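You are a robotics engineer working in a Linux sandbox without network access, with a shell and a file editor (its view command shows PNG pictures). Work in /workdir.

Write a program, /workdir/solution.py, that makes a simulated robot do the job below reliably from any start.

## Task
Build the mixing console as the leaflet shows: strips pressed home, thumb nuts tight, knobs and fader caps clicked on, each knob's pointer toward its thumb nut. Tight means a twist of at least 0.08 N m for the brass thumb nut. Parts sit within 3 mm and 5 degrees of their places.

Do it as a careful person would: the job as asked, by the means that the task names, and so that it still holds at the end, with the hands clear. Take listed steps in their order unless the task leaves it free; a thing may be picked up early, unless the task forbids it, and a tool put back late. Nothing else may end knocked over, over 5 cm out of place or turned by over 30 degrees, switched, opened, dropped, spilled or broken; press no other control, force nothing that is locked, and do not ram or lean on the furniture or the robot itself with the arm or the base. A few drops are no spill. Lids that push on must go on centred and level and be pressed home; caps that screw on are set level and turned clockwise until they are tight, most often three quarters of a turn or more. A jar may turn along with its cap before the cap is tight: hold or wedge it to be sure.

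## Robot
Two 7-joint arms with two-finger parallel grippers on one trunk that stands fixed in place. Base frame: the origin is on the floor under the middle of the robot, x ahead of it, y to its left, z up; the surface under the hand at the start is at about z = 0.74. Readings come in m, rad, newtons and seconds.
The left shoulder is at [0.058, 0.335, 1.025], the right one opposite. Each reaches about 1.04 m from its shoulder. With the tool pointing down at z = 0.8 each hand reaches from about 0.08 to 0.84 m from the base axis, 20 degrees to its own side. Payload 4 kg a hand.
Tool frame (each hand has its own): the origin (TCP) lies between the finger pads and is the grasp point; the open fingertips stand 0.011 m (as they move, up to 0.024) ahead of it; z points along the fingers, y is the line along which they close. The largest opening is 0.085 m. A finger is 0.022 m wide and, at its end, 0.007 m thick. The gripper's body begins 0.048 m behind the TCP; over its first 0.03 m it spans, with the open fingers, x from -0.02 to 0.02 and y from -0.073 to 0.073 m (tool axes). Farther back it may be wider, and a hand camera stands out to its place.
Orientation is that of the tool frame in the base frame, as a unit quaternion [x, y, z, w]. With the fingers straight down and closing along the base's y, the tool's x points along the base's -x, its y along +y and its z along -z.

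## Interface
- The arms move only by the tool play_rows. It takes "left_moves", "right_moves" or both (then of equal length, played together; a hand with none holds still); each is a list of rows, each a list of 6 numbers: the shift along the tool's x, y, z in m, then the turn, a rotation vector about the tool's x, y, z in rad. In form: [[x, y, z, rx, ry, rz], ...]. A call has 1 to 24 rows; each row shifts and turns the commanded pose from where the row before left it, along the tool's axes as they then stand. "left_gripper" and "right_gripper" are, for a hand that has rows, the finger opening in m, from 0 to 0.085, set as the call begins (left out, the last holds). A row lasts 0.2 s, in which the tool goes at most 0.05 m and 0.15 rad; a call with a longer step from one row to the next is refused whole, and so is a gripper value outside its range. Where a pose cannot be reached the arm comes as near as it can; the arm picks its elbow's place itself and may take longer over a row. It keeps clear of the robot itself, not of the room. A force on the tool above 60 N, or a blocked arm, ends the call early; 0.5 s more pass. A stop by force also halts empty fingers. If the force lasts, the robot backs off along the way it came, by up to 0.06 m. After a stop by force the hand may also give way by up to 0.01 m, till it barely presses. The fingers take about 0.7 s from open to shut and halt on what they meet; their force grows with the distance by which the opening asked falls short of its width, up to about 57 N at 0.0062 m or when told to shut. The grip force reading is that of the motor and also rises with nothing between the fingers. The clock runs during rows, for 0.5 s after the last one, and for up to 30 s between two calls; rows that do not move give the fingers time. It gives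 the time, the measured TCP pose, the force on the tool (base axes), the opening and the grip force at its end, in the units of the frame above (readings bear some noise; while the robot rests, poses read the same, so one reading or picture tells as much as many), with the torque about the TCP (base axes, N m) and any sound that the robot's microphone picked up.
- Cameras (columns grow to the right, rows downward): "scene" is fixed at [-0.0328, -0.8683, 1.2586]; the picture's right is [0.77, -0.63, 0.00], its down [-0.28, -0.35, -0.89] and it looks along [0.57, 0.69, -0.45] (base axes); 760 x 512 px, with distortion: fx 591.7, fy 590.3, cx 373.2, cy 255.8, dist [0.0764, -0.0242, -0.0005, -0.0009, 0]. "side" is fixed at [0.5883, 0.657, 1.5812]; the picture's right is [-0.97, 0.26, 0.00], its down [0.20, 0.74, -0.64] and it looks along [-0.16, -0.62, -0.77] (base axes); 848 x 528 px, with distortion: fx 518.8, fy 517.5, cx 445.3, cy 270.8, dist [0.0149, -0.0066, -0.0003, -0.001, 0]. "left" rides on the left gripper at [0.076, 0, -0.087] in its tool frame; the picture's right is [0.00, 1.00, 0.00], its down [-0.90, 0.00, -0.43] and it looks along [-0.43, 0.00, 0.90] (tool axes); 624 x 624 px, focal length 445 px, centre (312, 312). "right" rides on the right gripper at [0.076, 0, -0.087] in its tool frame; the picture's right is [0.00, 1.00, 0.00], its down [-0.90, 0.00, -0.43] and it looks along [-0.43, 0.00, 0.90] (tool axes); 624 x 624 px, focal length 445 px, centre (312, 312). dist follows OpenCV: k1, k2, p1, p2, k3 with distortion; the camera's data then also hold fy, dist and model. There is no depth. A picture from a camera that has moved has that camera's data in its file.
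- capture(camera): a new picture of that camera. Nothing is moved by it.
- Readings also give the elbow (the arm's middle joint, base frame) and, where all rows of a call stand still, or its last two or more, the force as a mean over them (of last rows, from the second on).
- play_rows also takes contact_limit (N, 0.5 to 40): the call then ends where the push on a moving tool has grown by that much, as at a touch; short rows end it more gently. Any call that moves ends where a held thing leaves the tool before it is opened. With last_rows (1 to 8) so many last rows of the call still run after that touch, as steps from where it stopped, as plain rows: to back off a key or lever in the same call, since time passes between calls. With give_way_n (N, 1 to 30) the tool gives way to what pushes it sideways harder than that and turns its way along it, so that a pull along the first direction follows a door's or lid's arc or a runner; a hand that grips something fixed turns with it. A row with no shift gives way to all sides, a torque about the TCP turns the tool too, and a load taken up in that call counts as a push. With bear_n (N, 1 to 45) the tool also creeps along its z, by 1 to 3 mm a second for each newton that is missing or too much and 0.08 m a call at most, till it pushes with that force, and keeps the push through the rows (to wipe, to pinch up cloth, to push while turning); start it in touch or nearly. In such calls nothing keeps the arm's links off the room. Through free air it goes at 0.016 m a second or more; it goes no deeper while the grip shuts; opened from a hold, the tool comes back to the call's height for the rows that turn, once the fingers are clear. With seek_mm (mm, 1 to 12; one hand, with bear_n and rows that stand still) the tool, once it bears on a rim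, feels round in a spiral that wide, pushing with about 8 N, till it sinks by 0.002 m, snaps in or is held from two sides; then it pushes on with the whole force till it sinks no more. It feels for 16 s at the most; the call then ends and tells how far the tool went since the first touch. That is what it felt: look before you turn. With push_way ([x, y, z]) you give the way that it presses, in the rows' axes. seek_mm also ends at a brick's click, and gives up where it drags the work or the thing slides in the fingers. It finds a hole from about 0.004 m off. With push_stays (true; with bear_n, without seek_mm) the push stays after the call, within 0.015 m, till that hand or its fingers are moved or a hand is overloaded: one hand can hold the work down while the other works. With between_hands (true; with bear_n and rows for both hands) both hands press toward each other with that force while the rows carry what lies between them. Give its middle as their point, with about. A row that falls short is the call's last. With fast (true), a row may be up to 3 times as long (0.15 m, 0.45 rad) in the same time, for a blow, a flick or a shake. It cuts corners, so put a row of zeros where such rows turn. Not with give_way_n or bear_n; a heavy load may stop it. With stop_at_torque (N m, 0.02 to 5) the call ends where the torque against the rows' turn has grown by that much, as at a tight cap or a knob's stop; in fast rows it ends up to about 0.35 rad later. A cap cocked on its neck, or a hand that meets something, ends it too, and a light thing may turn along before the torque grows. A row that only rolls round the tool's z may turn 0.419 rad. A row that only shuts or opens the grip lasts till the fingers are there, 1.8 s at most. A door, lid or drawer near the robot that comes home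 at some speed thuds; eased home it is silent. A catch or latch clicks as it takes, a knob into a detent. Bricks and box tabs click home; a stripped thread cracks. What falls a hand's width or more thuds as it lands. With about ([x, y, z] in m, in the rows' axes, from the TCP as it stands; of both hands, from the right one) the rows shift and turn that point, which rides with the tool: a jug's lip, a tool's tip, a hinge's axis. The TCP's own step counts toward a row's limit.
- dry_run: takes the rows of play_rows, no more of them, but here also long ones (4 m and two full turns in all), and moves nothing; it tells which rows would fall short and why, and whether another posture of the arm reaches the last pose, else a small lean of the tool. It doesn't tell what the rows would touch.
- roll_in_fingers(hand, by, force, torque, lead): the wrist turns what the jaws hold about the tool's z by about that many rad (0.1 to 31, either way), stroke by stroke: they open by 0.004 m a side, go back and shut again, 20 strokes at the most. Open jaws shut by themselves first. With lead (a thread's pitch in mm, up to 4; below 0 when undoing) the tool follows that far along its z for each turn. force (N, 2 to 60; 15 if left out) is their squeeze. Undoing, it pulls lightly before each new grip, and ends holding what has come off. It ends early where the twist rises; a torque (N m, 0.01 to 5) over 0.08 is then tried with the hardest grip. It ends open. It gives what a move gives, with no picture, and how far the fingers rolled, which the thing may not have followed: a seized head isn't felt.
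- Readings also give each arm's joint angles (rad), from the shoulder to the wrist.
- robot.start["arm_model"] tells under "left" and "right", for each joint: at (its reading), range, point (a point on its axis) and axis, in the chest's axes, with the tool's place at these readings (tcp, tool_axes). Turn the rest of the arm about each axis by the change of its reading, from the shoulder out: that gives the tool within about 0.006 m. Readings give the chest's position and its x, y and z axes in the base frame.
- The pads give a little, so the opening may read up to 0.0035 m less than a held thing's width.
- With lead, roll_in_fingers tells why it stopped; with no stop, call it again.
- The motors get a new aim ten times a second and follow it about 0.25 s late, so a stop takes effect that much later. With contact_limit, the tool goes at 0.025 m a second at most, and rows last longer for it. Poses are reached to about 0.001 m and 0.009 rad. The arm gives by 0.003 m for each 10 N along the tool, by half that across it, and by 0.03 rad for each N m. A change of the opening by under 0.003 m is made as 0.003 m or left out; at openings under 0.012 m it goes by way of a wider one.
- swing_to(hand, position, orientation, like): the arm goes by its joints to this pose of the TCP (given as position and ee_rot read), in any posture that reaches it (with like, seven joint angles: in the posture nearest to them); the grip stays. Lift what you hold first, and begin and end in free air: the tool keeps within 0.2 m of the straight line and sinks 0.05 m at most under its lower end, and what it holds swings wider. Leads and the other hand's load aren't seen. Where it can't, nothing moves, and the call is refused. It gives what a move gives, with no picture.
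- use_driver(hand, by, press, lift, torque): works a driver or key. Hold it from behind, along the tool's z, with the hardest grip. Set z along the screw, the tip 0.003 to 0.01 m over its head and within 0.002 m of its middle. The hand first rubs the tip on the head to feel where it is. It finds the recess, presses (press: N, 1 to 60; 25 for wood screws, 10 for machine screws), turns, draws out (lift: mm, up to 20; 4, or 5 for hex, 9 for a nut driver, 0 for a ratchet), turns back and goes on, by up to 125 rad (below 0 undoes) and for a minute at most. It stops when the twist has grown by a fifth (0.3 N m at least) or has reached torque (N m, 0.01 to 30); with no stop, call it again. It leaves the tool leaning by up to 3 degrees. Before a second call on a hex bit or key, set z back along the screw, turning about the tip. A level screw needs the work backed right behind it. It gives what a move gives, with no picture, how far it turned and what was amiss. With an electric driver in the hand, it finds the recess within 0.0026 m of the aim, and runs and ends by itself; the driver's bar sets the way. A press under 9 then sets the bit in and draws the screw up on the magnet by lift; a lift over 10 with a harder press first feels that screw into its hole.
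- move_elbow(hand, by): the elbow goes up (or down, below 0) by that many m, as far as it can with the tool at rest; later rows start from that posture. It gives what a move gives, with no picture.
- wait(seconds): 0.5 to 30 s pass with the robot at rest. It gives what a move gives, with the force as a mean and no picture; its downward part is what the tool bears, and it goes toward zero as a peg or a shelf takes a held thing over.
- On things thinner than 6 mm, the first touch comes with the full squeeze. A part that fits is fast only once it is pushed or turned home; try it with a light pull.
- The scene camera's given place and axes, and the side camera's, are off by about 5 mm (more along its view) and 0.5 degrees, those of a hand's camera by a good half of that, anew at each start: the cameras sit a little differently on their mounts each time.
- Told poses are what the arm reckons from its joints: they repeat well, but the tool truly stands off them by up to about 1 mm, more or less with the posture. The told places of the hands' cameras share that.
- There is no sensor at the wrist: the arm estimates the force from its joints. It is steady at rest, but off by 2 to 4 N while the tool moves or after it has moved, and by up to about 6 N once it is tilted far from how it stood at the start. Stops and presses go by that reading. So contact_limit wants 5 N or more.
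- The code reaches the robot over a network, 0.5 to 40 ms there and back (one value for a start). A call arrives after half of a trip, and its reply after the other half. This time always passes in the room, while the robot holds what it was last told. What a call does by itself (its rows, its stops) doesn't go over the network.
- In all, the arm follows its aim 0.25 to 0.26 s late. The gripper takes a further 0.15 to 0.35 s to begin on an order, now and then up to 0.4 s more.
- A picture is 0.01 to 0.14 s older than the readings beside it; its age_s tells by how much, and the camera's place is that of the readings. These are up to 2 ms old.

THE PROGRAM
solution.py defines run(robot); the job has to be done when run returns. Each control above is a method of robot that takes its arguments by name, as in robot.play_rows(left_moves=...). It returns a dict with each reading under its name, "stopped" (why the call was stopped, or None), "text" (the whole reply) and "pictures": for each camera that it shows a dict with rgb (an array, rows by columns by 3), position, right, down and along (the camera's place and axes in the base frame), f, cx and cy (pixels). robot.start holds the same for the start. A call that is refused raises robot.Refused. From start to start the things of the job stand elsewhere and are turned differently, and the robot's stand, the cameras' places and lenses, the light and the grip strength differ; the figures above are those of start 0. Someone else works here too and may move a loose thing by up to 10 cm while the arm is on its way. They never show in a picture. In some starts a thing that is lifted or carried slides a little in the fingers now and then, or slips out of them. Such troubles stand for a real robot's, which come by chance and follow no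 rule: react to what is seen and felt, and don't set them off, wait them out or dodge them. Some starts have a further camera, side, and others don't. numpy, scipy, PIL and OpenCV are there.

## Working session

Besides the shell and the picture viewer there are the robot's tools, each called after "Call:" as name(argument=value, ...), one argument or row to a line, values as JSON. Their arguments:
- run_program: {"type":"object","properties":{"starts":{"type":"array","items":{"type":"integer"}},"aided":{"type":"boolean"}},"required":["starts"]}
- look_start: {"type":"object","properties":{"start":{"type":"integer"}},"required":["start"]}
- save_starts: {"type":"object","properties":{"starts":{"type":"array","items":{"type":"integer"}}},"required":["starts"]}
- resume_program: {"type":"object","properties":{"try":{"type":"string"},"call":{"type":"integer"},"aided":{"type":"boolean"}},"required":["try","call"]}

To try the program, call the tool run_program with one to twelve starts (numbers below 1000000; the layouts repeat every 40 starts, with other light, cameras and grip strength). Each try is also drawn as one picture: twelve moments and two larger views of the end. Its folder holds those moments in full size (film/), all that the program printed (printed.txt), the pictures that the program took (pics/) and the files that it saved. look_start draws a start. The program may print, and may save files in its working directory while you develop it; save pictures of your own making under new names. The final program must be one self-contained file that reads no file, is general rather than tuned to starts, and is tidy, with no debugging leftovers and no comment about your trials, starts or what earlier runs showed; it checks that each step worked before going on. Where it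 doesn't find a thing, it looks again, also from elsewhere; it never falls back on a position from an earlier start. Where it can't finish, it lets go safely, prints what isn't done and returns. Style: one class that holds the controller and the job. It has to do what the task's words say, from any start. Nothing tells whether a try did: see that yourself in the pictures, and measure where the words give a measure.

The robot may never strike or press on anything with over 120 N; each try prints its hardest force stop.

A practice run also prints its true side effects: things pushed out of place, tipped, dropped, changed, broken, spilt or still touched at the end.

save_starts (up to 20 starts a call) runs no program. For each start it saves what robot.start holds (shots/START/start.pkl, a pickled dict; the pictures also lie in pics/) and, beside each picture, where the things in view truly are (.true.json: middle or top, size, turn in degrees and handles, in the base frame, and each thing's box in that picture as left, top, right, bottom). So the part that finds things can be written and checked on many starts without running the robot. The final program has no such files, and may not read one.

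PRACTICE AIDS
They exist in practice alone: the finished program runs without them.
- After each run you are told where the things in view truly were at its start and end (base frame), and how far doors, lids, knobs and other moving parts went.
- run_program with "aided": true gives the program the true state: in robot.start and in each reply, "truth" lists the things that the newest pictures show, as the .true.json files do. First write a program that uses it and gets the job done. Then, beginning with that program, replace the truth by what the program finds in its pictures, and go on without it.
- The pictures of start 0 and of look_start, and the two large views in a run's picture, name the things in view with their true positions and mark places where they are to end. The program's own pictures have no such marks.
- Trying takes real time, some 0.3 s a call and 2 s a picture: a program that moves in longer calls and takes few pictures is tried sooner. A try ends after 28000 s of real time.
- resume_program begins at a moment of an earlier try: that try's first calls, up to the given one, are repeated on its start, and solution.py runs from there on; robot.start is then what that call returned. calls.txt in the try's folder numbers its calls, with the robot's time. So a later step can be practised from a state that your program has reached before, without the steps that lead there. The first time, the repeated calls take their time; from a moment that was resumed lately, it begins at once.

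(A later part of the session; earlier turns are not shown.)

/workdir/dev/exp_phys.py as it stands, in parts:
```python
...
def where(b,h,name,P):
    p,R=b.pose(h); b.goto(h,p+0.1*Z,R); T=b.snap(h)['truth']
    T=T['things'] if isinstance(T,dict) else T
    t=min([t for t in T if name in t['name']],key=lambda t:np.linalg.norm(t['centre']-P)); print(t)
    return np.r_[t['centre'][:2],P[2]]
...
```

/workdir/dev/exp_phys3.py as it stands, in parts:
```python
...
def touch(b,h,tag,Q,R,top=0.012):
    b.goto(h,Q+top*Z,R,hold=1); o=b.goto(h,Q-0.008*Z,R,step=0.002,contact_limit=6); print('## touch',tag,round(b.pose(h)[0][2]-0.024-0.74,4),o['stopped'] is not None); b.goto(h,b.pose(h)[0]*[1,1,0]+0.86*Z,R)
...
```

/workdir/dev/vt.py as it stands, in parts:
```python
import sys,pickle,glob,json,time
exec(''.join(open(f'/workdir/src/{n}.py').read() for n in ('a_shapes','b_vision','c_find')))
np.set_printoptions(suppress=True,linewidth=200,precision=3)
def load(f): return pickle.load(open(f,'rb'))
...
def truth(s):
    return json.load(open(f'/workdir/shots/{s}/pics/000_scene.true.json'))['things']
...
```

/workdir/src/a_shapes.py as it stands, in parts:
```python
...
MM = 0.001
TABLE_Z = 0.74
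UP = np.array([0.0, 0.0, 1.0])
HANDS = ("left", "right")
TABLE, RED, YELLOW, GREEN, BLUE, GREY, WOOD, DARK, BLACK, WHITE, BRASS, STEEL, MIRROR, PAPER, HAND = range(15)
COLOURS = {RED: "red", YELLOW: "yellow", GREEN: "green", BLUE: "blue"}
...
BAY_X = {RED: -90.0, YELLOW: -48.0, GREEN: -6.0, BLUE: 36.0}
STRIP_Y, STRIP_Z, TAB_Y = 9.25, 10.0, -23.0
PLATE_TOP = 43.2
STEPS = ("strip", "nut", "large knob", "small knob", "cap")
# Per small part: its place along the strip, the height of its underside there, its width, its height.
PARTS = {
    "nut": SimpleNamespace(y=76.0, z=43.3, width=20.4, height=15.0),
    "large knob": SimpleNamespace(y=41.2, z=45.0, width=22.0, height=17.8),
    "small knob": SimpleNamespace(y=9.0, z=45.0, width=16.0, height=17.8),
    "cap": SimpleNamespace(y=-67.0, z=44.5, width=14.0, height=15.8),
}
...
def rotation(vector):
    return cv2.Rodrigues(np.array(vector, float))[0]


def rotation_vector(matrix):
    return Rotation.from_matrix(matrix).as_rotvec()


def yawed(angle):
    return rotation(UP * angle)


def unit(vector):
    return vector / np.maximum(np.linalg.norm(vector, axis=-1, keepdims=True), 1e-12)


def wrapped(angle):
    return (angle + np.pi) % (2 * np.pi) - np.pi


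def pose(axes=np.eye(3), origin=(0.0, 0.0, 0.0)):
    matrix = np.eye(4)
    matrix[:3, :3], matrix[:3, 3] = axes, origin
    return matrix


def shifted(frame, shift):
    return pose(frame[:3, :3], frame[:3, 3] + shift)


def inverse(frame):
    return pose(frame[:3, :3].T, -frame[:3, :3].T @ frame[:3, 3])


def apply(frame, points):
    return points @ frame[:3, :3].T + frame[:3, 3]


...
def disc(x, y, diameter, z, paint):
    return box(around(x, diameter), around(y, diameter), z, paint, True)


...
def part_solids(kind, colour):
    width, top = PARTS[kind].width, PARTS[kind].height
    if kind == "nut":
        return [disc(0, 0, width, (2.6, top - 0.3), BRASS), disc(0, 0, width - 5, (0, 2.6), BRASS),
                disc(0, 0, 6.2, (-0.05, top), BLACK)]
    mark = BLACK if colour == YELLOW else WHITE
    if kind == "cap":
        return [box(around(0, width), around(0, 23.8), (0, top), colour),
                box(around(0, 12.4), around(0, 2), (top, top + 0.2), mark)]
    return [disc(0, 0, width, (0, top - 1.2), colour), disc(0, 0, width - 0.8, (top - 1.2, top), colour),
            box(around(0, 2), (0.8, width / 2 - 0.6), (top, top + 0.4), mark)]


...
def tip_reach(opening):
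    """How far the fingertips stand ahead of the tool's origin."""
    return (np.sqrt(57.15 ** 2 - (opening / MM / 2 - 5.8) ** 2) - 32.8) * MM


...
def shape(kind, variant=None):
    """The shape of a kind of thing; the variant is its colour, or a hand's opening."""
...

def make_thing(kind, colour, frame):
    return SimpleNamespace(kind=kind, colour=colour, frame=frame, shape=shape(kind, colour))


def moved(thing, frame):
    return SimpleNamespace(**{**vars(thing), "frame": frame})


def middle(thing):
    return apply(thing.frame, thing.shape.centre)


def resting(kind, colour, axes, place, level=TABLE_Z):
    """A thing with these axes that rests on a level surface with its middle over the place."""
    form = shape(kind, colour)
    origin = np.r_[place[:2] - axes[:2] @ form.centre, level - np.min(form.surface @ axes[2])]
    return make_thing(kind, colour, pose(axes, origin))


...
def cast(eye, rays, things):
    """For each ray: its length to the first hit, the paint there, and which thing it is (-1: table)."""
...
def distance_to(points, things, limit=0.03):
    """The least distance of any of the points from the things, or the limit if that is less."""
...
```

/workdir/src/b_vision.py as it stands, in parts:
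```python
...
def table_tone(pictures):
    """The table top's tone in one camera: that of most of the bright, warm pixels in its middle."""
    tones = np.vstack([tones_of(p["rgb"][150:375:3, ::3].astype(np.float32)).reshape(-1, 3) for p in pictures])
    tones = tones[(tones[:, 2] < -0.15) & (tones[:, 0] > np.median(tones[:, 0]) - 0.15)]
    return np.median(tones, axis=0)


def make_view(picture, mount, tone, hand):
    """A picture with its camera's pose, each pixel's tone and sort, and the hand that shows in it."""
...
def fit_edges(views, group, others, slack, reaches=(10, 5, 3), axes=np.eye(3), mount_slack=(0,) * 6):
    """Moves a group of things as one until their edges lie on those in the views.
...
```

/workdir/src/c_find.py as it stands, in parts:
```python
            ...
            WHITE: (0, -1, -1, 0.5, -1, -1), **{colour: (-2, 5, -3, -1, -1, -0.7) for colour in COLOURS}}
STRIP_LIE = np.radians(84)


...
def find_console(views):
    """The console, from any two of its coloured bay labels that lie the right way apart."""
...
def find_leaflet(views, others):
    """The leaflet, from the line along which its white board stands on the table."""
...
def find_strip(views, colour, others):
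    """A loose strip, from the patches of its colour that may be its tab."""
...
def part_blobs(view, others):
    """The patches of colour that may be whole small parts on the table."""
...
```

```bash
cd /workdir; python3 - <<'EOF'
s=open('src/a_shapes.py').read()
s=s.replace("disc(0, 0, width - 5, (0, 2.6), BRASS)","disc(0, 0, 14, (0, 2.6), BRASS)")
s=s.replace('''def make_thing(kind, colour, frame):''','''def seat_of(kind, bay):
    """Where a part of this bay belongs, in the console's frame."""
    y, z = (0, 0) if kind == "strip" else (PARTS[kind].y, PARTS[kind].z)
    return pose(origin=np.array([BAY_X[bay], STRIP_Y + y, STRIP_Z + z]) * MM)


def make_thing(kind, colour, frame):''')
s=s.replace('''STEPS = ("strip"''','''STRIP_LIE = np.radians(84)
STEPS = ("strip"''')
open('src/a_shapes.py','w').write(s)
s=open('src/c_find.py').read()
s=s.replace("STRIP_LIE = np.radians(84)\n","")
open('src/c_find.py','w').write(s)
EOF
cat > src/d_plan.py <<'EOF'


# Planning

SHOULDERS = {"left": np.array([0.058, 0.335, 1.025]), "right": np.array([0.058, -0.335, 1.025])}
UPPER_ARM, FOREARM, HAND_LENGTH, FULL_STRETCH = 0.421, 0.314, 0.3095, 0.722
DOWN = np.diag([-1.0, 1.0, -1.0])
CAMERA = np.array([0.076, 0.0, -0.087])
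HOVER, TRAVEL_Z = 0.07, TABLE_Z + 0.095


def backed(frames, distance):
    """Tool poses drawn back along the fingers."""
    return frames @ pose(origin=(0, 0, -distance))


def posture(hand, frames):
    """The arm with its elbow up: where the wrist is, and how far it bends, twists and rolls."""
    x, y, z = np.moveaxis(frames[..., :3, :3], -1, 0)
    wrist = frames[..., :3, 3] - HAND_LENGTH * z
    stretch, out = np.linalg.norm(wrist - SHOULDERS[hand], axis=-1), unit(wrist - SHOULDERS[hand])
    side = unit(np.cross(UP, out))
    dip = np.arccos(np.clip((stretch ** 2 + FOREARM ** 2 - UPPER_ARM ** 2) / (2 * stretch * FOREARM), -1, 1))[..., None]
    forearm = out * np.cos(dip) - np.cross(out, side) * np.sin(dip)
    hinge = unit(np.cross(forearm, z))
    return SimpleNamespace(wrist=wrist, stretch=stretch, bend=np.arccos(np.clip((forearm * z).sum(-1), -1, 1)),
                           twist=np.arccos(np.clip((hinge * side).sum(-1), -1, 1)),
                           roll=np.arctan2(-(hinge * x).sum(-1), -(hinge * y).sum(-1)))


def strain(hand, frames):
    """How awkward tool poses are for an arm: near 0 when easy, infinite when out of its range."""
    arm = posture(hand, frames)
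    able = ((arm.stretch < FULL_STRETCH) & (arm.stretch > 0.29) & (arm.wrist[..., 0] > 0.24) & (arm.bend > 0.3)
            & (arm.bend < 1.93) & (arm.twist < 1.7) & (np.abs(arm.roll) < 2.8))
    return np.where(able, ((arm.stretch - 0.51) / 0.21) ** 8 + (arm.roll / 2.8) ** 8 + 0.4 * arm.twist ** 2, np.inf)


def working_strain(hand, frames):
    """The strain of coming to tool poses along the fingers, with the fingers level and pointing downward."""
    sensible = (np.abs(frames[..., 2, 1]) < 0.12) & (frames[..., 2, 2] < -0.3)
    worst = np.maximum(strain(hand, frames), strain(hand, backed(frames, HOVER)))
    return np.where(sensible, worst + 2 * (1 + frames[..., 2, 2]), np.inf)


def crowding(frame, opening, others):
    """How tight it is for an open hand to come to a pose along its fingers; infinite if it would touch."""
    points = np.vstack([apply(backed(frame, back), shape("hand", opening).surface) for back in (0, 0.025, HOVER)])
    room = distance_to(points, others, 0.012)
    return np.inf if min(room, points[:, 2].min() - TABLE_Z + MM) < 2 * MM else 3 * (1 - room / 0.012) ** 2


def blindness(frame, part, others):
    """The share of a part that other things hide from the camera of a hand that hovers over this pose."""
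    eye, points = apply(backed(frame, HOVER), CAMERA), apply(part.frame, part.shape.corners * 0.7 + part.shape.centre * 0.3)
    return np.mean(cast(eye, unit(points - eye), others)[0] < np.linalg.norm(points - eye, axis=1) - 2 * MM)


@lru_cache(maxsize=None)
def grasps(kind):
    """The ways to hold a kind of part: the tool's pose in its frame, and whether it can be fitted so."""
    found = []

    def add(closing, tilt, tips, width, play, final):
        """Fingers that lean by the tilt about their closing line, with their tips' place sideways and up."""
        closing = np.array([np.cos(closing), np.sin(closing), 0])
        along, toward = rotation(closing * tilt) @ -UP, np.cross(UP, closing) * np.sign(tilt)
        tip = (toward * tips[0] + [0, TAB_Y if kind == "strip" else 0, tips[1]]) * MM
        for y in (closing, -closing):
            frame = pose(np.c_[np.cross(y, along), y, along], tip - along * tip_reach(width * MM))
            found.append(SimpleNamespace(frame=frame, width=width * MM, opening=round((width + play) * MM, 3), final=final))

    if kind == "strip":
        for tilt in np.radians([0, -25, 25, -45, 45]):
            add(0, tilt, (6 * abs(np.sin(tilt)), 47 + 11 * abs(np.sin(tilt))), 6.7, 14, tilt == 0)
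        for tilt in np.radians([-45, 45, -60, 60, -72, 72, -84, 84]):
            add(np.pi / 2, tilt, (5.5 * abs(np.sin(tilt)), 46 + 11 * abs(np.sin(tilt))), 24, 9, False)
        return found
    form = PARTS[kind]
    for closing in (0, 90) if kind == "cap" else range(0, 180, 15):
        width = 24 if kind == "cap" and closing else form.width
        for tilt in np.radians([0, -22, 22, -45, 45]):
            tips = (9 * abs(np.sin(tilt)), 3.5 + 11 * abs(np.sin(tilt))) if tilt else (0, 5.5 if kind == "nut" else 4)
            add(np.radians(closing), tilt, tips, width, 12, tilt == 0 and (kind == "nut" or abs(closing - 90) > 55))
    return found


def fitting_options(kind, goal, others):
    """The hands and grasps with which a part can be brought into its seat, each with its cost."""
    options = []
    for grasp in grasps(kind):
        frame = goal @ grasp.frame
        costs = [(float(working_strain(hand, frame)), hand) for hand in HANDS if grasp.final]
        if any(cost < np.inf for cost, _ in costs):
            tight = crowding(frame, round(grasp.width + 8 * MM, 3), others)
            options += [(cost + tight, hand, grasp) for cost, hand in costs if cost + tight < np.inf]
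    return options


def picking_options(part, choices, others, effort, count):
    """The cheapest of some hands and grasps with which a part can be picked up where it lies."""
    ranked = [(cost + float(working_strain(hand, part.frame @ grasp.frame)) + effort(hand, part.frame @ grasp.frame),
               hand, grasp) for cost, hand, grasp in choices]
    options = []
    for cost, hand, grasp in sorted(ranked, key=lambda option: option[0]):
        if cost == np.inf or len(options) >= count and cost > sorted(o[0] for o in options)[count - 1]:
            break
        frame = part.frame @ grasp.frame
        cost += crowding(frame, grasp.opening, others) + 4 * blindness(frame, part, others)
        if cost < np.inf:
            options.append((cost, hand, grasp))
    return sorted(options, key=lambda option: option[0])[:count]


def free_rests(part, lie, bench, others):
    """Poses in which a part may be set down on the bench, and a cost for the nearness of other things."""
    cell, corner = 5 * MM, bench.min(0) - 0.15
    free = np.zeros(tuple(((np.ptp(bench, axis=0) + 0.3) / cell).astype(int))[::-1], np.uint8)
    on_bench = cv2.fillConvexPoly(free.copy(), np.int32((bench - corner) / cell), 1)
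    for other in others:
        cv2.fillConvexPoly(free, cv2.convexHull(np.int32((apply(other.frame, other.shape.corners)[:, :2] - corner) / cell)), 1)
    gaps = cv2.distanceTransform(1 - free, cv2.DIST_L2, 5) * cell * on_bench
    places = np.argwhere(gaps[::5, ::5] > 0.025)[:, ::-1] * 5 * cell + corner
    turned = [resting(part.kind, part.colour, yawed(yaw) @ lie, np.zeros(2)).frame for yaw in np.radians(range(0, 360, 20))]
    rests = np.array(turned)[:, None].repeat(len(places), 1)
    rests[..., :2, 3] += places
    rests = rests.reshape(-1, 4, 4)
    spine = part.shape.centre + np.outer(np.linspace(-1, 1, 7), [0, part.shape.half[1], 0])
    cells = np.int32(((rests[:, None, :2, :3] @ spine[..., None])[..., 0] + rests[:, None, :2, 3] - corner) / cell)
    gap = gaps[cells[..., 1], cells[..., 0]].min(1) - part.shape.half[0]
    return rests[gap > 0.015], 2 * np.maximum(1 - gap[gap > 0.015] / 0.06, 0)


def plan_rest(part, picks, onward, lie, bench, others):
    """The best pick and place on the bench for a part, so that it can be taken on from there."""
    rests, costs = free_rests(part, lie, bench, others)
    if not picks or not onward or len(rests) == 0:
        return None
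    onward_costs = np.array([cost + working_strain(hand, rests @ grasp.frame) for cost, hand, grasp in onward])
    costs = costs + onward_costs.min(0) + 2 * np.linalg.norm(rests[:, :2, 3] - part.frame[:2, 3], axis=1)
    totals = np.array([costs + cost + working_strain(hand, rests @ grasp.frame) + 0.15 * np.abs(
        posture(hand, rests @ grasp.frame).roll - posture(hand, part.frame @ grasp.frame).roll) for cost, hand, grasp in picks])
    for pick, rest in zip(*np.unravel_index(np.argsort(totals, axis=None)[:1200:3], totals.shape)):
        (_, hand, grasp), (_, _, regrasp) = picks[pick], onward[onward_costs[:, rest].argmin()]
        if totals[pick, rest] < np.inf and all(crowding(rests[rest] @ g.frame, g.opening, others) < 1 for g in (grasp, regrasp)):
            return SimpleNamespace(hand=hand, grasp=grasp, rest=rests[rest])
    return None


def plan_part(part, goal, fixed, loose, bench, effort):
    """How to take a part: straight to its seat, or first to a better place or posture on the bench."""
    others = fixed + [other for other in loose if other is not part]
    fittings = fitting_options(part.kind, goal, fixed)
    choices = [(cost + 0.1 * abs(posture(hand, goal @ grasp.frame).roll - posture(hand, part.frame @ grasp.frame).roll),
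                hand, grasp) for cost, hand, grasp in fittings if part.frame[2, 2] > 0.98]
    for _, hand, grasp in picking_options(part, choices, others, effort, 1):
        return SimpleNamespace(hand=hand, grasp=grasp, rest=None)
    choices = [(0, hand, grasp) for grasp in grasps(part.kind) for hand in HANDS]
    picks = picking_options(part, choices, others, effort, 8)
    return plan_rest(part, picks, sorted(fittings, key=lambda option: option[0])[:8], np.eye(3), bench, others)


def tool_frame(numbers):
    """A tool pose from its place, its lean from upright about x and y, and its spin."""
    return pose(rotation([*numbers[3:5], 0]) @ yawed(numbers[5]) @ DOWN, numbers[:3])


def tool_numbers(frame):
    lean = unit(np.cross(-UP, frame[:3, 2])) * np.arccos(np.clip(-frame[2, 2], -1, 1))
    upright = rotation(-lean) @ frame[:3, :3] @ DOWN
    return np.r_[frame[:3, 3], lean[:2], np.arctan2(upright[1, 0], upright[0, 0])]


def aloft(hand, frame, load):
    """The nearest tool pose that is in reach and carries the load's points at the travelling height."""
    frame = shifted(frame, UP * max(0, TRAVEL_Z - apply(frame, load)[:, 2].min()))
    span = posture(hand, frame).wrist - SHOULDERS[hand]
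    flat = np.linalg.norm(span[:2])
    allowed = np.clip(flat, *np.sqrt(np.maximum(np.array([0.28, FULL_STRETCH + 2 * MM]) ** 2 - span[2] ** 2, 0)))
    return shifted(frame, np.r_[span[:2] * (allowed / flat - 1), 0])


def plan_route(hand, start, goal, roll, load, tall):
    """Tool poses that lead up, across and down, within the wrist's roll and clear of tall things."""
    first, last = tool_numbers(aloft(hand, start, load)), tool_numbers(aloft(hand, goal, load))
    spin, best = wrapped(last[5] - first[5]), (1.0, None)
    for detour, turn in product(([0, 0, 0], [-0.1, 0, 0], [-0.2, 0, 0.05], [-0.1, 0, 0.2]), (spin, spin - np.sign(spin) * 2 * np.pi)):
        last[5], aside = first[5] + turn, np.r_[detour, 0, 0, 0]
        keys, frames = [first, first + aside, last + aside, last], [tool_frame(first)]
        for a, b in zip(keys, keys[1:]):
            count = int(np.ceil(max(np.linalg.norm((b - a)[:3]) / 0.044, np.linalg.norm((b - a)[3:]) / 0.135)))
            frames += [aloft(hand, tool_frame(a + (b - a) * (i + 1) / count), load) for i in range(count)]
        arm = posture(hand, np.array([start, *frames]))
        rolls = np.unwrap(arm.roll) - arm.roll[0] + roll
        room = distance_to(np.vstack([apply(frame, load) for frame in frames]), tall, 0.015)
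        fault = (max(0, np.abs(rolls).max() - 3) + max(0, arm.bend.max() - 2) + max(0, 0.15 - arm.bend.min())
                 + 10 * max(0, 0.2 - arm.wrist[:, 0].min()) + 70 * (0.015 - room))
        best = min(best, (fault, frames + [goal]), key=lambda route: route[0])
        if fault < 1e-6:
            break
    return best[1]


def vantage(hand, point, distance, roll, others):
    """A tool pose that points at a place with this wrist roll, and leans no more than it has to."""
    out = unit((point - SHOULDERS[hand]) * [1, 1, 0])
    for lean in np.arange(0, 0.95, 0.1):
        axes = rotation(np.cross(out, UP) * lean) @ yawed(np.arctan2(out[1], out[0]) + np.pi - roll) @ DOWN
        frame = backed(pose(axes, point), distance)
        if strain(hand, frame) < 1 and distance_to(apply(frame, shape("hand", 0.085).surface), others) >= 0.03:
            return frame
    return None
EOF
sed -i "s/('a_shapes','b_vision','c_find')/('a_shapes','b_vision','c_find','d_plan')/" dev/vt.py
cat > dev/t10.py <<'EOF'
exec(open('/workdir/dev/vt.py').read())
# posture model against readings
for f in sorted(glob.glob('runs/0[01][05-7]_start0/*.pkl'))[::5]:
    d=load(f); r=d['reading']; h='right'; fr=pose(Rotation.from_quat(r[h+'_ee_rot']).as_matrix(),r[h+'_position']); a=posture(h,fr); q=r[h+'_joint angles']
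    print(f[5:8],f[16:19],'roll %.2f %.2f bend %.2f %.2f twist %.2f %.2f'%(a.roll,-q[6],a.bend,q[5],a.twist,q[4]))
print(posture('left',vantage('left',np.array([.6,0,.79]),.17,1.0,[])).roll)
for kind in STEPS:
    t=make_thing(kind,None if kind=='nut' else RED,np.eye(4))
    print(kind,len(grasps(kind)),[round(distance_to(apply(g.frame,shape('hand',g.opening).surface),[t])*1000,1) for g in grasps(kind)[:26]])
print(len(shape('hand',0.03).surface))
# reach of the seats in all layouts
for s in range(40):
    t=truth(s)[0]; con=pose(yawed(np.radians(t['yaw'])),[*t['centre'][:2],0.74]); worst=0
    for kind in STEPS:
        for bay in COLOURS:
            g=[g for g in grasps(kind) if g.final][0]; fr=backed(con@seat_of(kind,bay)@g.frame,0.05 if kind=='strip' else 0.02)
            worst=max(worst,min(posture(h,fr).stretch for h in HANDS))
    if worst>0.69: print(s,t['centre'],t['yaw'],round(worst,3))
EOF
python3 dev/t10.py
```

```text
Traceback (most recent call last):
  File "/workdir/dev/t10.py", line 4, in <module>
    d=load(f); r=d['reading']; h='right'; fr=pose(Rotation.from_quat(r[h+'_ee_rot']).as_matrix(),r[h+'_position']); a=posture(h,fr); q=r[h+'_joint angles']
                 ~^^^^^^^^^^^
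KeyError: 'reading'
```

```bash
cd /workdir; sed -i "s#runs/0\[01\]\[05-7\]_start0/\*.pkl'))\[::5\]#runs/01[012]_start0/*.pkl'))[::4]#" dev/t10.py; python3 dev/t10.py
```

```text
010 n0. roll 0.79 0.90 bend 0.70 0.70 twist 0.01 0.15
010 r1. roll 2.94 2.88 bend 1.59 1.58 twist 0.15 0.08
010 r5. roll 1.13 1.23 bend 0.82 0.82 twist 0.00 0.12
011 c1. roll 0.59 0.70 bend 1.04 1.04 twist 0.00 0.16
011 n1. roll 2.06 2.04 bend 1.45 1.43 twist 0.00 -0.04
011 n4. roll -2.19 -2.02 bend 1.60 1.64 twist 0.00 0.72
012 d0. roll 0.45 0.54 bend 0.99 0.98 twist 0.00 0.15
012 n3_ roll 1.49 1.46 bend 1.47 1.44 twist 0.01 -0.10
012 n4. roll 1.05 1.02 bend 1.68 1.64 twist 0.01 -0.10
1.0000000000000002
strip 26 [np.float64(3.7), np.float64(3.7), np.float64(3.7), np.float64(3.7), np.float64(3.7), np.float64(3.7), np.float64(3.7), np.float64(3.7), np.float64(3.7), np.float64(3.7), np.float64(2.1), np.float64(2.1), np.float64(2.1), np.float64(2.1), np.float64(2.1), np.float64(2.1), np.float64(2.1), np.float64(2.1), np.float64(1.4), np.float64(1.4), np.float64(1.4), np.float64(1.4), np.float64(0.5), np.float64(0.5), np.float64(0.5), np.float64(0.5)]
nut 120 [np.float64(6.0), np.float64(6.0), np.float64(5.8), np.float64(5.8), np.float64(5.8), np.float64(5.8), np.float64(5.8), np.float64(5.8), np.float64(5.8), np.float64(5.8), np.float64(6.0), np.float64(6.0), np.float64(5.8), np.float64(5.8), np.float64(5.8), np.float64(5.8), np.float64(5.8), np.float64(5.8), np.float64(5.8), np.float64(5.8), np.float64(6.0), np.float64(6.0), np.float64(5.8), np.float64(5.8), np.float64(5.8), np.float64(5.8)]
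large knob 120 [np.float64(6.1), np.float64(6.1), np.float64(6.0), np.float64(6.0), np.float64(6.0), np.float64(6.0), np.float64(6.0), np.float64(6.0), np.float64(6.0), np.float64(6.0), np.float64(6.1), np.float64(6.1), np.float64(6.0), np.float64(6.0), np.float64(6.0), np.float64(6.0), np.float64(6.0), np.float64(6.0), np.float64(6.0), np.float64(6.0), np.float64(6.1), np.float64(6.1), np.float64(6.0), np.float64(6.0), np.float64(6.0), np.float64(6.0)]
small knob 120 [np.float64(6.2), np.float64(6.2), np.float64(6.0), np.float64(6.0), np.float64(6.0), np.float64(6.0), np.float64(6.0), np.float64(6.0), np.float64(6.0), np.float64(6.0), np.float64(6.2), np.float64(6.2), np.float64(6.0), np.float64(6.0), np.float64(6.0), np.float64(6.0), np.float64(6.0), np.float64(6.0), np.float64(6.0), np.float64(6.0), np.float64(6.2), np.float64(6.2), np.float64(6.0), np.float64(6.0), np.float64(6.0), np.float64(6.0)]
cap 20 [np.float64(6.0), np.float64(6.0), np.float64(6.0), np.float64(6.0), np.float64(6.0), np.float64(6.0), np.float64(6.0), np.float64(6.0), np.float64(6.0), np.float64(6.0), np.float64(6.1), np.float64(6.1), np.float64(6.1), np.float64(6.1), np.float64(6.1), np.float64(6.1), np.float64(6.1), np.float64(6.1), np.float64(6.1), np.float64(6.1)]
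1884
0 [0.587, -0.094, 0.772] -89.0 0.709
8 [0.58, 0.016, 0.772] -88.0 0.698
14 [0.686, 0.01, 0.772] 3.0 0.76
20 [0.633, -0.034, 0.772] -88.0 0.742
23 [0.655, -0.086, 0.772] -93.0 0.774
25 [0.6, 0.021, 0.772] -92.0 0.713
35 [0.619, 0.006, 0.772] -86.0 0.73
37 [0.695, 0.028, 0.772] 0.0 0.762
```

```bash
cd /workdir; python3 - <<'EOF'
s=open('src/d_plan.py').read()
s=s.replace('''def working_strain(hand, frames):''','''def working_strain(hand, frames, height=HOVER):''')
s=s.replace("strain(hand, backed(frames, HOVER)))\n","strain(hand, backed(frames, height)))\n")
s=s.replace("costs = [(float(working_strain(hand, frame)), hand) for hand in HANDS if grasp.final]","costs = [(float(working_strain(hand, frame, ENTRY[kind])), hand) for hand in HANDS if grasp.final]")
s=s.replace('''HOVER, TRAVEL_Z = 0.07, TABLE_Z + 0.095
''','''HOVER, TRAVEL_Z = 0.07, TABLE_Z + 0.095
# How high over its seat a part is stopped when it misses its bay, stud, shaft or lever.
ENTRY = {"strip": 39.5 * MM, "nut": 10.7 * MM, "large knob": 10.4 * MM, "small knob": 10.4 * MM, "cap": 8.7 * MM}
''')
s=s.replace("0.421, 0.314, 0.3095, 0.722","0.421, 0.314, 0.3095, 0.726")
s+='''

def worst_stretch(console_frames):
    """For poses of the console: how far the nearer arm has to stretch for the farthest seat."""
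    tools = np.array([backed(seat_of(kind, bay) @ grasps(kind)[0].frame, ENTRY[kind]) for kind in STEPS for bay in COLOURS])
    return np.min([posture(hand, console_frames[..., None, :, :] @ tools).stretch for hand in HANDS], axis=0).max(-1)


def plan_console(console, home, others):
    """A pose for the console, close to its home, in which the arms reach all its seats."""
    shifts = [(x, y, 0) for x, y in product(np.arange(-0.045, 0.046, 0.005), repeat=2) if np.hypot(x, y) <= 0.0451]
    motions = list(product(shifts, np.radians(np.arange(-18, 19, 3))))
    frames = np.array([pose(yawed(turn) @ home[:3, :3], home[:3, 3] + shift) for shift, turn in motions])
    costs = 400 * np.maximum(worst_stretch(frames) - 0.708, 0) + [10 * np.hypot(*s[:2]) + 8 * abs(t) for s, t in motions]
    points = np.vstack([apply(other.frame, other.shape.surface[::2]) for other in others])
    best = np.argsort(costs)[:150]
    crowded = [200 * (0.012 - distance_to(points, [moved(console, frames[index])], 0.012)) for index in best]
    return frames[best[np.argmin(costs[best] + crowded)]]
'''
open('src/d_plan.py','w').write(s)
EOF
cat > src/e_job.py <<'EOF'


# The job

# Hand positions (x, y to the hand's own side, z, outward lean) from which the cameras cover the bench.
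SURVEY = ((0.60, 0.14, 1.12, 0.12), (0.63, 0.42, 1.12, 0.12), (0.38, 0.40, 1.15, 0.0))
PRESS_LIMITS = {"strip": 55.0, "large knob": 27.0, "small knob": 27.0, "cap": 27.0}
PRESS_GIVE = 0.65 * MM
NUT_TORQUE = 0.16


def name_of(kind, bay):
    return f"thumb nut of the {COLOURS[bay]} strip" if kind == "nut" else f"{COLOURS[bay]} {kind}"


class ConsoleBuilder:
    """Drives the two arms, one at a time, and keeps a map of where every thing is."""

    def __init__(self, robot):
        self.robot, self.state = robot, robot.start
        self.hand = None
        self.mounts, self.tones = {hand: np.eye(4) for hand in HANDS}, {}
        self.console = self.leaflet = self.bench = self.held = None
        self.loose, self.fitted = [], {}

    # Moving

    def call(self, control, **arguments):
        self.state = getattr(self.robot, control)(**arguments)
        return self.state

    def tool(self, hand=None):
        hand = hand or self.hand
        return pose(Rotation.from_quat(self.state[hand + "_ee_rot"]).as_matrix(), self.state[hand + "_position"])

    def roll(self, hand):
        return self.state[hand + "_joint angles"][6] * (1 if hand == "left" else -1)

    def opening(self):
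        return round(max(self.state[self.hand + "_width"], 0), 3)

    def force(self):
        return np.array(self.state[self.hand + "_wrist_force"])

    def play(self, rows, opening=None, **options):
        """Plays rows on the working hand, in as many calls as they need; False if it was stopped."""
        if opening is not None:
            options[self.hand + "_gripper"] = float(opening)
        for first in range(0, len(rows), 24):
            options[self.hand + "_moves"] = np.array(rows[first:first + 24], float).tolist()
            if self.call("play_rows", **options)["stopped"]:
                return False
        return True

    def glide(self, frames, opening=None, stride=0.048, **options):
        """Moves the tool straight from pose to pose; False if it was stopped."""
        rows, here = [], self.tool()
        for frame in frames:
            shift, turn = frame[:3, 3] - here[:3, 3], rotation_vector(here[:3, :3].T @ frame[:3, :3])
            count = int(max(np.linalg.norm(shift) / stride, np.linalg.norm(turn) / 0.148)) + 1
            rows += [np.r_[shift @ here[:3, :3] @ rotation(turn * i / count), turn] / count for i in range(count)]
            here = frame
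        return self.play(rows, opening, **options)

    def nudge(self, shift):
        """Shifts the tool's aim, which a blocked tool turns into a push."""
        return self.play([np.r_[shift @ self.tool()[:3, :3], 0, 0, 0]])

    def settle(self, frame):
        """Brings the tool to a pose nearby as exactly as it will go."""
        for _ in range(3):
            self.glide([frame])
            error = inverse(self.tool()) @ frame
            if np.linalg.norm(error[:2, 3]) < 0.3 * MM and np.linalg.norm(rotation_vector(error[:3, :3])) < 0.005:
                break

    def feel(self, frame, limit=6.0, stride=0.004):
        """Moves slowly to a pose; False if the tool met something on the way."""
        return self.glide([frame], stride=stride, contact_limit=limit)

    def grip(self, opening):
        self.play([np.zeros(6)], opening)

    def travel(self, goal, opening=None):
        """Takes the tool to a pose by a route over all things, and checks that it got there."""
        for _ in range(2):
            load = [shape("hand", max(self.opening(), opening or 0)).surface]
            load += [apply(self.held.frame, self.held.shape.surface)] if self.held else []
            tall = [self.leaflet] if self.leaflet else []
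            route = plan_route(self.hand, self.tool(), goal, self.roll(self.hand), np.vstack(load), tall)
            if route is None:
                raise RuntimeError("there is no clear way for the hand")
            self.glide(route, opening)
            self.check_hold()
            error = inverse(self.tool()) @ goal
            if np.linalg.norm(error[:3, 3]) < 5 * MM and np.linalg.norm(rotation_vector(error[:3, :3])) < 0.04:
                return
        raise RuntimeError("the hand did not get to where it was sent")

    def park(self):
        """Takes the working hand out to its own side."""
        place = np.array([0.32, np.sign(SHOULDERS[self.hand][1]) * 0.58, 1.0])
        self.travel(vantage(self.hand, place, 0, np.clip(self.roll(self.hand), -1.5, 1.5), []))

    def use(self, hand):
        if self.hand not in (None, hand):
            self.park()
        self.hand = hand

    def effort(self, hand, frame):
        """A cost for getting a hand to a pose."""
        return 0.8 * (hand != self.hand) + 0.1 * abs(posture(hand, frame).roll - self.roll(hand))

    # Looking

    def assembly(self):
        return [self.console] + [moved(part, self.console.frame @ part.frame) for part in self.fitted.values()]

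    def fixed(self):
        return self.assembly() + ([self.leaflet] if self.leaflet else [])

    def picture(self):
        return self.robot.capture(camera=self.hand)["pictures"][self.hand], make_thing("hand", self.opening(), self.tool())

    def look(self):
        picture, hand = self.picture()
        return make_view(picture, self.mounts[self.hand], self.tones[self.hand], hand)

    def look_at(self, point, distance, roll):
        """A view of a place by whichever hand has the easier way there, or None."""
        frames = {hand: vantage(hand, point, distance, roll, self.fixed()) for hand in ([self.hand] if self.held else HANDS)}
        hands = [hand for hand in frames if frames[hand] is not None]
        if not hands:
            return None
        self.use(min(hands, key=lambda hand: self.effort(hand, frames[hand]) + 8 * frames[hand][2, 2]))
        self.travel(frames[self.hand], None if self.held else 0.085)
        return self.look()

    def sweep(self, hand, poses):
        """Views of the bench from one hand; they also give the table's tone in its camera."""
        self.hand, side = hand, np.sign(SHOULDERS[hand][1])
        shots = [self.picture()]
        for x, y, z, lean in poses:
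            self.travel(tool_frame([x, side * y, z, 0, -lean, 0]), 0.085)
            shots.append(self.picture())
        self.tones[hand] = table_tone([picture for picture, _ in shots])
        return [make_view(picture, self.mounts[hand], self.tones[hand], fingers) for picture, fingers in shots]

    def calibrate(self, hand, views):
        """Finds how the hand's camera really sits, from views of the console at three wrist rolls."""
        self.use(hand)
        views = list(views)
        for roll in np.array([2.1, 0, -2.1]) * np.sign(self.roll(hand)):
            frame = vantage(hand, middle(self.console) + 0.02 * UP, 0.17, roll, self.fixed())
            if frame is not None:
                self.travel(frame)
                views.append(self.look())
        fit = fit_edges(views, [self.console], [], [0.006, 0.006, 0, 0, 0, 0.02], (16, 9, 5, 3),
                        mount_slack=[0.005] * 3 + [0.01] * 3)
        if fit.share < 0.5:
            raise RuntimeError(f"the {hand} camera's views of the console do not agree")
        self.console, self.mounts[hand] = moved(self.console, fit.frame), self.mounts[hand] @ fit.mount
        return [moved(view, view.frame @ fit.mount) for view in views]

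    def survey(self):
        """Finds the console and the leaflet, calibrates the cameras and maps the parts."""
        views = {"right": self.sweep("right", SURVEY), "left": self.sweep("left", SURVEY[::-1])}
        self.console = find_console(views["left"] + views["right"])
        if self.console is None:
            raise RuntimeError("the console is not in sight")
        self.leaflet = find_leaflet(views["left"] + views["right"], [self.console])
        self.hand = "right"
        self.take_in(self.calibrate("left", views["left"]) + self.calibrate("right", views["right"]))
        self.search(lambda: len(self.loose) >= len(STEPS) * len(COLOURS), rolls=(0,))
        corners = np.vstack([apply(thing.frame, thing.shape.corners) for thing in [self.console, *self.loose]])
        self.bench = cv2.convexHull(corners[:, :2].astype(np.float32))[:, 0].astype(float)

    def take_in(self, views, target=None):
        """Brings the map up to date: forgets parts that are gone, and adds or corrects those in view."""
        for view in views:
            self.loose = [part for part in self.loose if not is_gone(view, part, self.fixed() + self.loose)]
        known = [part.colour for part in [*self.loose, *self.fitted.values(), self.held] if part and part.kind == "strip"]
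        for colour in set(COLOURS) - set(known):
            strip = find_strip(views, colour, self.fixed() + [part for part in self.loose if part.kind == "strip"])
            self.loose += [strip] if strip else []
        large = self.fixed() + [part for part in self.loose if part.kind == "strip"]
        for view in views:
            for blob in part_blobs(view, large):
                old = [part for part in self.loose if part.kind != "strip"
                       and np.linalg.norm((middle(part) - blob.place)[:2]) < 0.015]
                if all(part.doubt > 0.05 + range_doubt(view, blob.place) or part is target for part in old):
                    new = identify(view, blob.colour, blob.centre, large)
                    if new and all(new.doubt < part.doubt or part is target for part in old):
                        self.loose = [part for part in self.loose if not any(part is other for other in old)] + [new]

    def search(self, is_found, near=None, rolls=(0, 2.1, -2.1)):
        """Looks round a place, then over the whole bench from other sides, until something is found."""
        spots = [(x, y) for y, xs in zip((0.5, 0.17, -0.17, -0.5), [(0.35, 0.6, 0.85), (0.85, 0.6, 0.35)] * 2) for x in xs]
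        looks = [(near[:2], roll) for roll in (2.1, -2.1, 0) if near is not None]
        for spot, roll in looks + [(spot, roll) for roll in rolls for spot in spots]:
            if is_found():
                break
            view = self.look_at(np.r_[spot, TABLE_Z], 0.26, roll)
            if view is not None:
                self.take_in([view])

    def locate_console(self, view):
        """Measures the console's pose anew; False if the view does not show it where it was."""
        others = self.loose + ([moved(self.held, view.hand.frame @ self.held.frame)] if self.held else [])
        fit = fit_edges([view], self.assembly(), others, [0.003, 0.003, 0.001, 0, 0, 0.01], (12, 6, 3))
        if fit.count < 80 or fit.share < 0.5:
            return False
        self.console = moved(self.console, fit.frame)
        return True

    def recover_console(self):
        """Finds the console again after it has moved."""
        for roll in (2.1, 0, -2.1):
            view = self.look_at(middle(self.console), 0.3, roll)
            found = view and find_console([view])
            if found:
                self.console = moved(found, shifted(found.frame, UP * (TABLE_Z - found.frame[2, 3])))
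                if self.locate_console(view):
                    return self.take_in([view])
        raise RuntimeError("the console is not where it was")

    def examine(self, part):
        """Measures a loose part from where the hand is; None if it is not there as the map had it."""
        view = self.look()
        others = self.fixed() + [other for other in self.loose if other is not part]
        if part.kind == "strip":
            fit = fit_edges([view], [part], others, [0.006, 0.006, 0.001, 0.005, 0.005, 0.08], (16, 9, 5, 3))
            seen = moved(part, fit.frame) if fit.share > 0.45 and fit.count > 60 else None
        else:
            seen = examine_part(view, part, others)
        self.loose = [other for other in self.loose if other is not part] + ([seen] if seen else [])
        self.take_in([view])
        return seen if seen and (seen.kind, seen.colour) == (part.kind, part.colour) else None

    # Handling

    def check_hold(self):
        if self.held and abs(self.opening() - self.held.width) > 3 * MM:
            kind, self.held = self.held.kind, None
            raise RuntimeError(f"the {kind} has slipped out of the fingers")

    def pick(self, part, plan):
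        """Picks a part up; False if it lies otherwise than planned, so that a new plan is needed."""
        self.use(plan.hand)
        expected = part.frame @ plan.grasp.frame
        self.travel(backed(expected, HOVER), plan.grasp.opening)
        seen = self.examine(part)
        if seen is None:
            return False
        frame = seen.frame @ plan.grasp.frame
        change = inverse(expected) @ frame
        if np.linalg.norm(change[:3, 3]) > 0.012 or np.linalg.norm(rotation_vector(change[:3, :3])) > 0.25:
            return False
        self.glide([backed(frame, HOVER), backed(frame, 0.045)])
        self.settle(backed(frame, 0.022))
        if not self.feel(frame) and np.linalg.norm(self.tool()[:3, 3] - frame[:3, 3]) > 2.5 * MM:
            raise RuntimeError(f"the fingers met something on the way to the {part.kind}")
        self.grip(0)
        if abs(self.opening() - plan.grasp.width) > 2.5 * MM:
            self.grip(plan.grasp.opening)
            raise RuntimeError(f"the fingers did not close on the {part.kind}")
        self.loose = [other for other in self.loose if other is not seen]
        self.held = moved(seen, inverse(self.tool()) @ seen.frame)
        self.held.width, self.held.play = self.opening(), plan.grasp.opening - plan.grasp.width
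        self.held.frame[1, 3] -= apply(self.held.frame, np.array([0, TAB_Y * MM * (part.kind == "strip"), 0.056 * (part.kind == "strip")]))[1]
        self.glide([shifted(self.tool(), 0.02 * UP)])
        return True

    def let_go(self, play):
        """Opens the fingers a little and draws the hand back along them."""
        self.grip(self.held.width + play)
        self.held = None
        self.glide([backed(self.tool(), 0.045)])

    def set_down(self, rest):
        """Puts the held part on the bench."""
        self.travel(shifted(rest, 0.03 * UP) @ inverse(self.held.frame))
        self.measure_held(self.look())
        self.glide([shifted(rest, 0.008 * UP) @ inverse(self.held.frame)])
        self.feel(shifted(rest, -0.004 * UP) @ inverse(self.held.frame), 5.0, 0.002)
        self.check_hold()
        self.loose.append(moved(self.held, rest))
        self.let_go(self.held.play)

    def measure_held(self, view):
        """Measures how the part sits in the fingers."""
        tool, others = view.hand.frame, self.fixed() + self.loose
        part = moved(self.held, tool @ self.held.frame)
        self.held = moved(self.held, inverse(tool) @ pose_in_hand(view, part, others))

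    def aim(self, bay):
        """From one picture of both: the tool pose that puts the held part into its seat."""
        view, kind = self.look(), self.held.kind
        if not self.locate_console(view):
            return None
        self.measure_held(view)
        seat = self.console.frame @ seat_of(kind, bay)
        if "knob" in kind or kind == "cap":
            strip = moved(self.fitted["strip", bay], self.console.frame @ self.fitted["strip", bay].frame)
            others = [self.console, moved(self.held, view.hand.frame @ self.held.frame),
                      *(moved(p, self.console.frame @ p.frame) for key, p in self.fitted.items() if key != ("strip", bay))]
            fit = fit_edges([view], [strip], others, [0.3 * MM, 0.3 * MM, 0, 0, 0, 0.002], (3,))
            seat = fit.frame @ inverse(strip.frame) @ seat
        if kind == "nut":
            axes = view.hand.frame[:3, :3] @ self.held.frame[:3, :3]
            seat = pose(yawed(np.arctan2(axes[1, 0], axes[0, 0])), seat[:3, 3])
        return seat @ inverse(self.held.frame)

    def height_over(self, frame):
        return self.tool()[2, 3] - frame[2, 3]

    def insert(self, bay):
        """Lowers the held part into its bay or onto its stud, shaft or lever; gives the tool's pose at the seat."""
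        kind, entry = self.held.kind, ENTRY[self.held.kind]
        seat = self.console.frame @ seat_of(kind, bay)
        goal = (seat @ self.held.turn) @ inverse(self.held.frame)
        self.travel(aloft(self.hand, goal, apply(self.held.frame, self.held.shape.corners)))
        self.feel(shifted(goal, (entry + 0.006) * UP), stride=0.006)
        misses = 0
        for _ in range(24):
            self.check_hold()
            goal = self.aim(bay)
            if goal is None:
                raise RuntimeError("the console is not where it was")
            error = np.linalg.norm((goal - self.tool())[:2, 3]) + 0.06 * np.linalg.norm((goal - self.tool())[:2, 0])
            if misses:
                self.glide([shifted(self.tool(), 0.003 * UP)])
            reach, angle = 0.55 * MM * np.sqrt(max(misses - 1, 0)), 2.4 * misses
            goal = shifted(goal, reach * np.array([np.cos(angle), np.sin(angle), 0]))
            self.settle(shifted(goal, (entry + 0.003) * UP))
            if error > 0.003:
                continue
            self.feel(shifted(goal, -0.001 * UP), 8.0, 0.004)
            height = self.height_over(goal)
            if height < entry - 2.4 * MM:
                return goal
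            misses += 1
            self.held = moved(self.held, shifted(self.held.frame, (height - entry) * UP))
        raise RuntimeError(f"the {kind} does not go on")

    def heard(self, sound):
        return any(line.startswith("heard") and sound in line for line in self.state["text"].splitlines())

    def press(self, limit):
        """Pushes straight down, harder step by step, until something snaps home; then eases off."""
        rest, start, aim = self.force(), self.tool()[:3, 3], np.zeros(3)
        snapped = self.heard("snap")
        while not snapped and self.force()[2] - rest[2] < limit and aim[2] > -0.012 - 1.3 * limit * PRESS_GIVE:
            step = np.r_[(self.force() - rest)[:2] * 0.3 * MM, -3 * MM]
            aim += step
            pushed = self.nudge(step)
            snapped = self.heard("snap")
            if not pushed:
                return snapped
        load = max(self.force()[2] - rest[2], 1e-3)
        stored = aim - (self.tool()[:3, 3] - start)
        if load > 3:
            self.nudge(-stored * (1 - 3 / load))
        return snapped

    def screw(self):
        """Turns the held nut down its stud until it is tight."""
        rolled = 0.0
        for _ in range(4):
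            reply = self.call("roll_in_fingers", hand=self.hand, by=31.0, force=20.0, torque=NUT_TORQUE, lead=1.0)
            if "twist" in reply["text"]:
                return True
            if "hold nothing" in reply["text"]:
                break
        return False

    def fit(self, bay):
        """Fits the held part and checks it."""
        part = self.held
        self.insert(bay)
        if part.kind == "nut":
            home = self.screw()
        else:
            home = self.press(PRESS_LIMITS[part.kind])
        self.let_go(0.008)
        if not home:
            raise RuntimeError(f"the {part.kind} did not go home")
        self.fitted[part.kind, bay] = moved(part, seat_of(part.kind, bay))
        self.look()

    def candidates(self, kind, bay):
        parts = [part for part in self.loose if part.kind == kind and part.colour in (bay, None)]
        return sorted(parts, key=lambda part: np.linalg.norm(middle(part) - self.tool()[:3, 3]))

    def bring(self, kind, bay):
        """Fetches a part, by way of other places on the bench if need be, and fits it."""
        last_seen = None
        for _ in range(8):
            self.search(lambda: self.candidates(kind, bay), last_seen)
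            if not self.candidates(kind, bay):
                raise RuntimeError("it is not in sight")
            part = self.candidates(kind, bay)[0]
            last_seen = middle(part)
            plan = plan_part(part, self.console.frame @ seat_of(kind, bay), self.fixed(), self.loose, self.bench, self.effort)
            if plan is None:
                raise RuntimeError("the hands cannot get at it")
            if self.pick(part, plan):
                self.held.turn = np.eye(4)
                if plan.rest is None:
                    return self.fit(bay)
                self.set_down(plan.rest)
        raise RuntimeError("it could not be picked up")

    def back_off(self):
        """After a failure: gets the hand free and empty."""
        if self.held:
            self.let_go(0.008)
        self.glide([backed(self.tool(), 0.05)])

    def draw_console_near(self):
        """Slides the console a little by a wall between its bays, if the arms would not reach all its seats."""
        home = self.console.frame
        for _ in range(3):
            if worst_stretch(self.console.frame) < FULL_STRETCH - 4 * MM:
                return
            goal = plan_console(self.console, home, self.loose)
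            walls = [pose(yawed(flip) @ DOWN, (x * MM, y * MM, 0.062))
                     for x, y, flip in product((-69, -27, 15), (-40, -5, 30), (np.pi / 2, -np.pi / 2))]
            _, hand, wall = min(((max(working_strain(hand, frame @ wall) for frame in (self.console.frame, goal))
                                  + 30 * np.linalg.norm(wall[:2, 3]), hand, wall) for hand in HANDS for wall in walls),
                                key=lambda option: option[0])
            self.use(hand)
            self.travel(backed(self.console.frame @ wall, HOVER), 0.022)
            if not self.locate_console(self.look()):
                self.recover_console()
                continue
            self.settle(backed(self.console.frame @ wall, 0.02))
            if self.feel(self.console.frame @ wall):
                self.grip(0)
                self.glide([goal @ wall], stride=0.004)
                self.console = moved(self.console, self.tool() @ inverse(wall))
                self.grip(0.022)
            self.glide([backed(self.tool(), 0.05)])
            self.recover_console()

    def build(self):
        """Does the leaflet's steps in their order and says what is left undone."""
        self.survey()
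        self.draw_console_near()
        for kind, bay in product(STEPS, COLOURS):
            for _ in range(3):
                try:
                    self.bring(kind, bay)
                    break
                except (RuntimeError, self.robot.Refused) as trouble:
                    print(f"{name_of(kind, bay)}: {trouble}")
                    self.back_off()
        self.park()
        undone = [name_of(*key) for key in product(STEPS, COLOURS) if key not in self.fitted]
        print("Not done: " + ", ".join(undone) if undone else "The console is built.")


def run(robot):
    ConsoleBuilder(robot).build()
EOF
```

```text
(no output)
```

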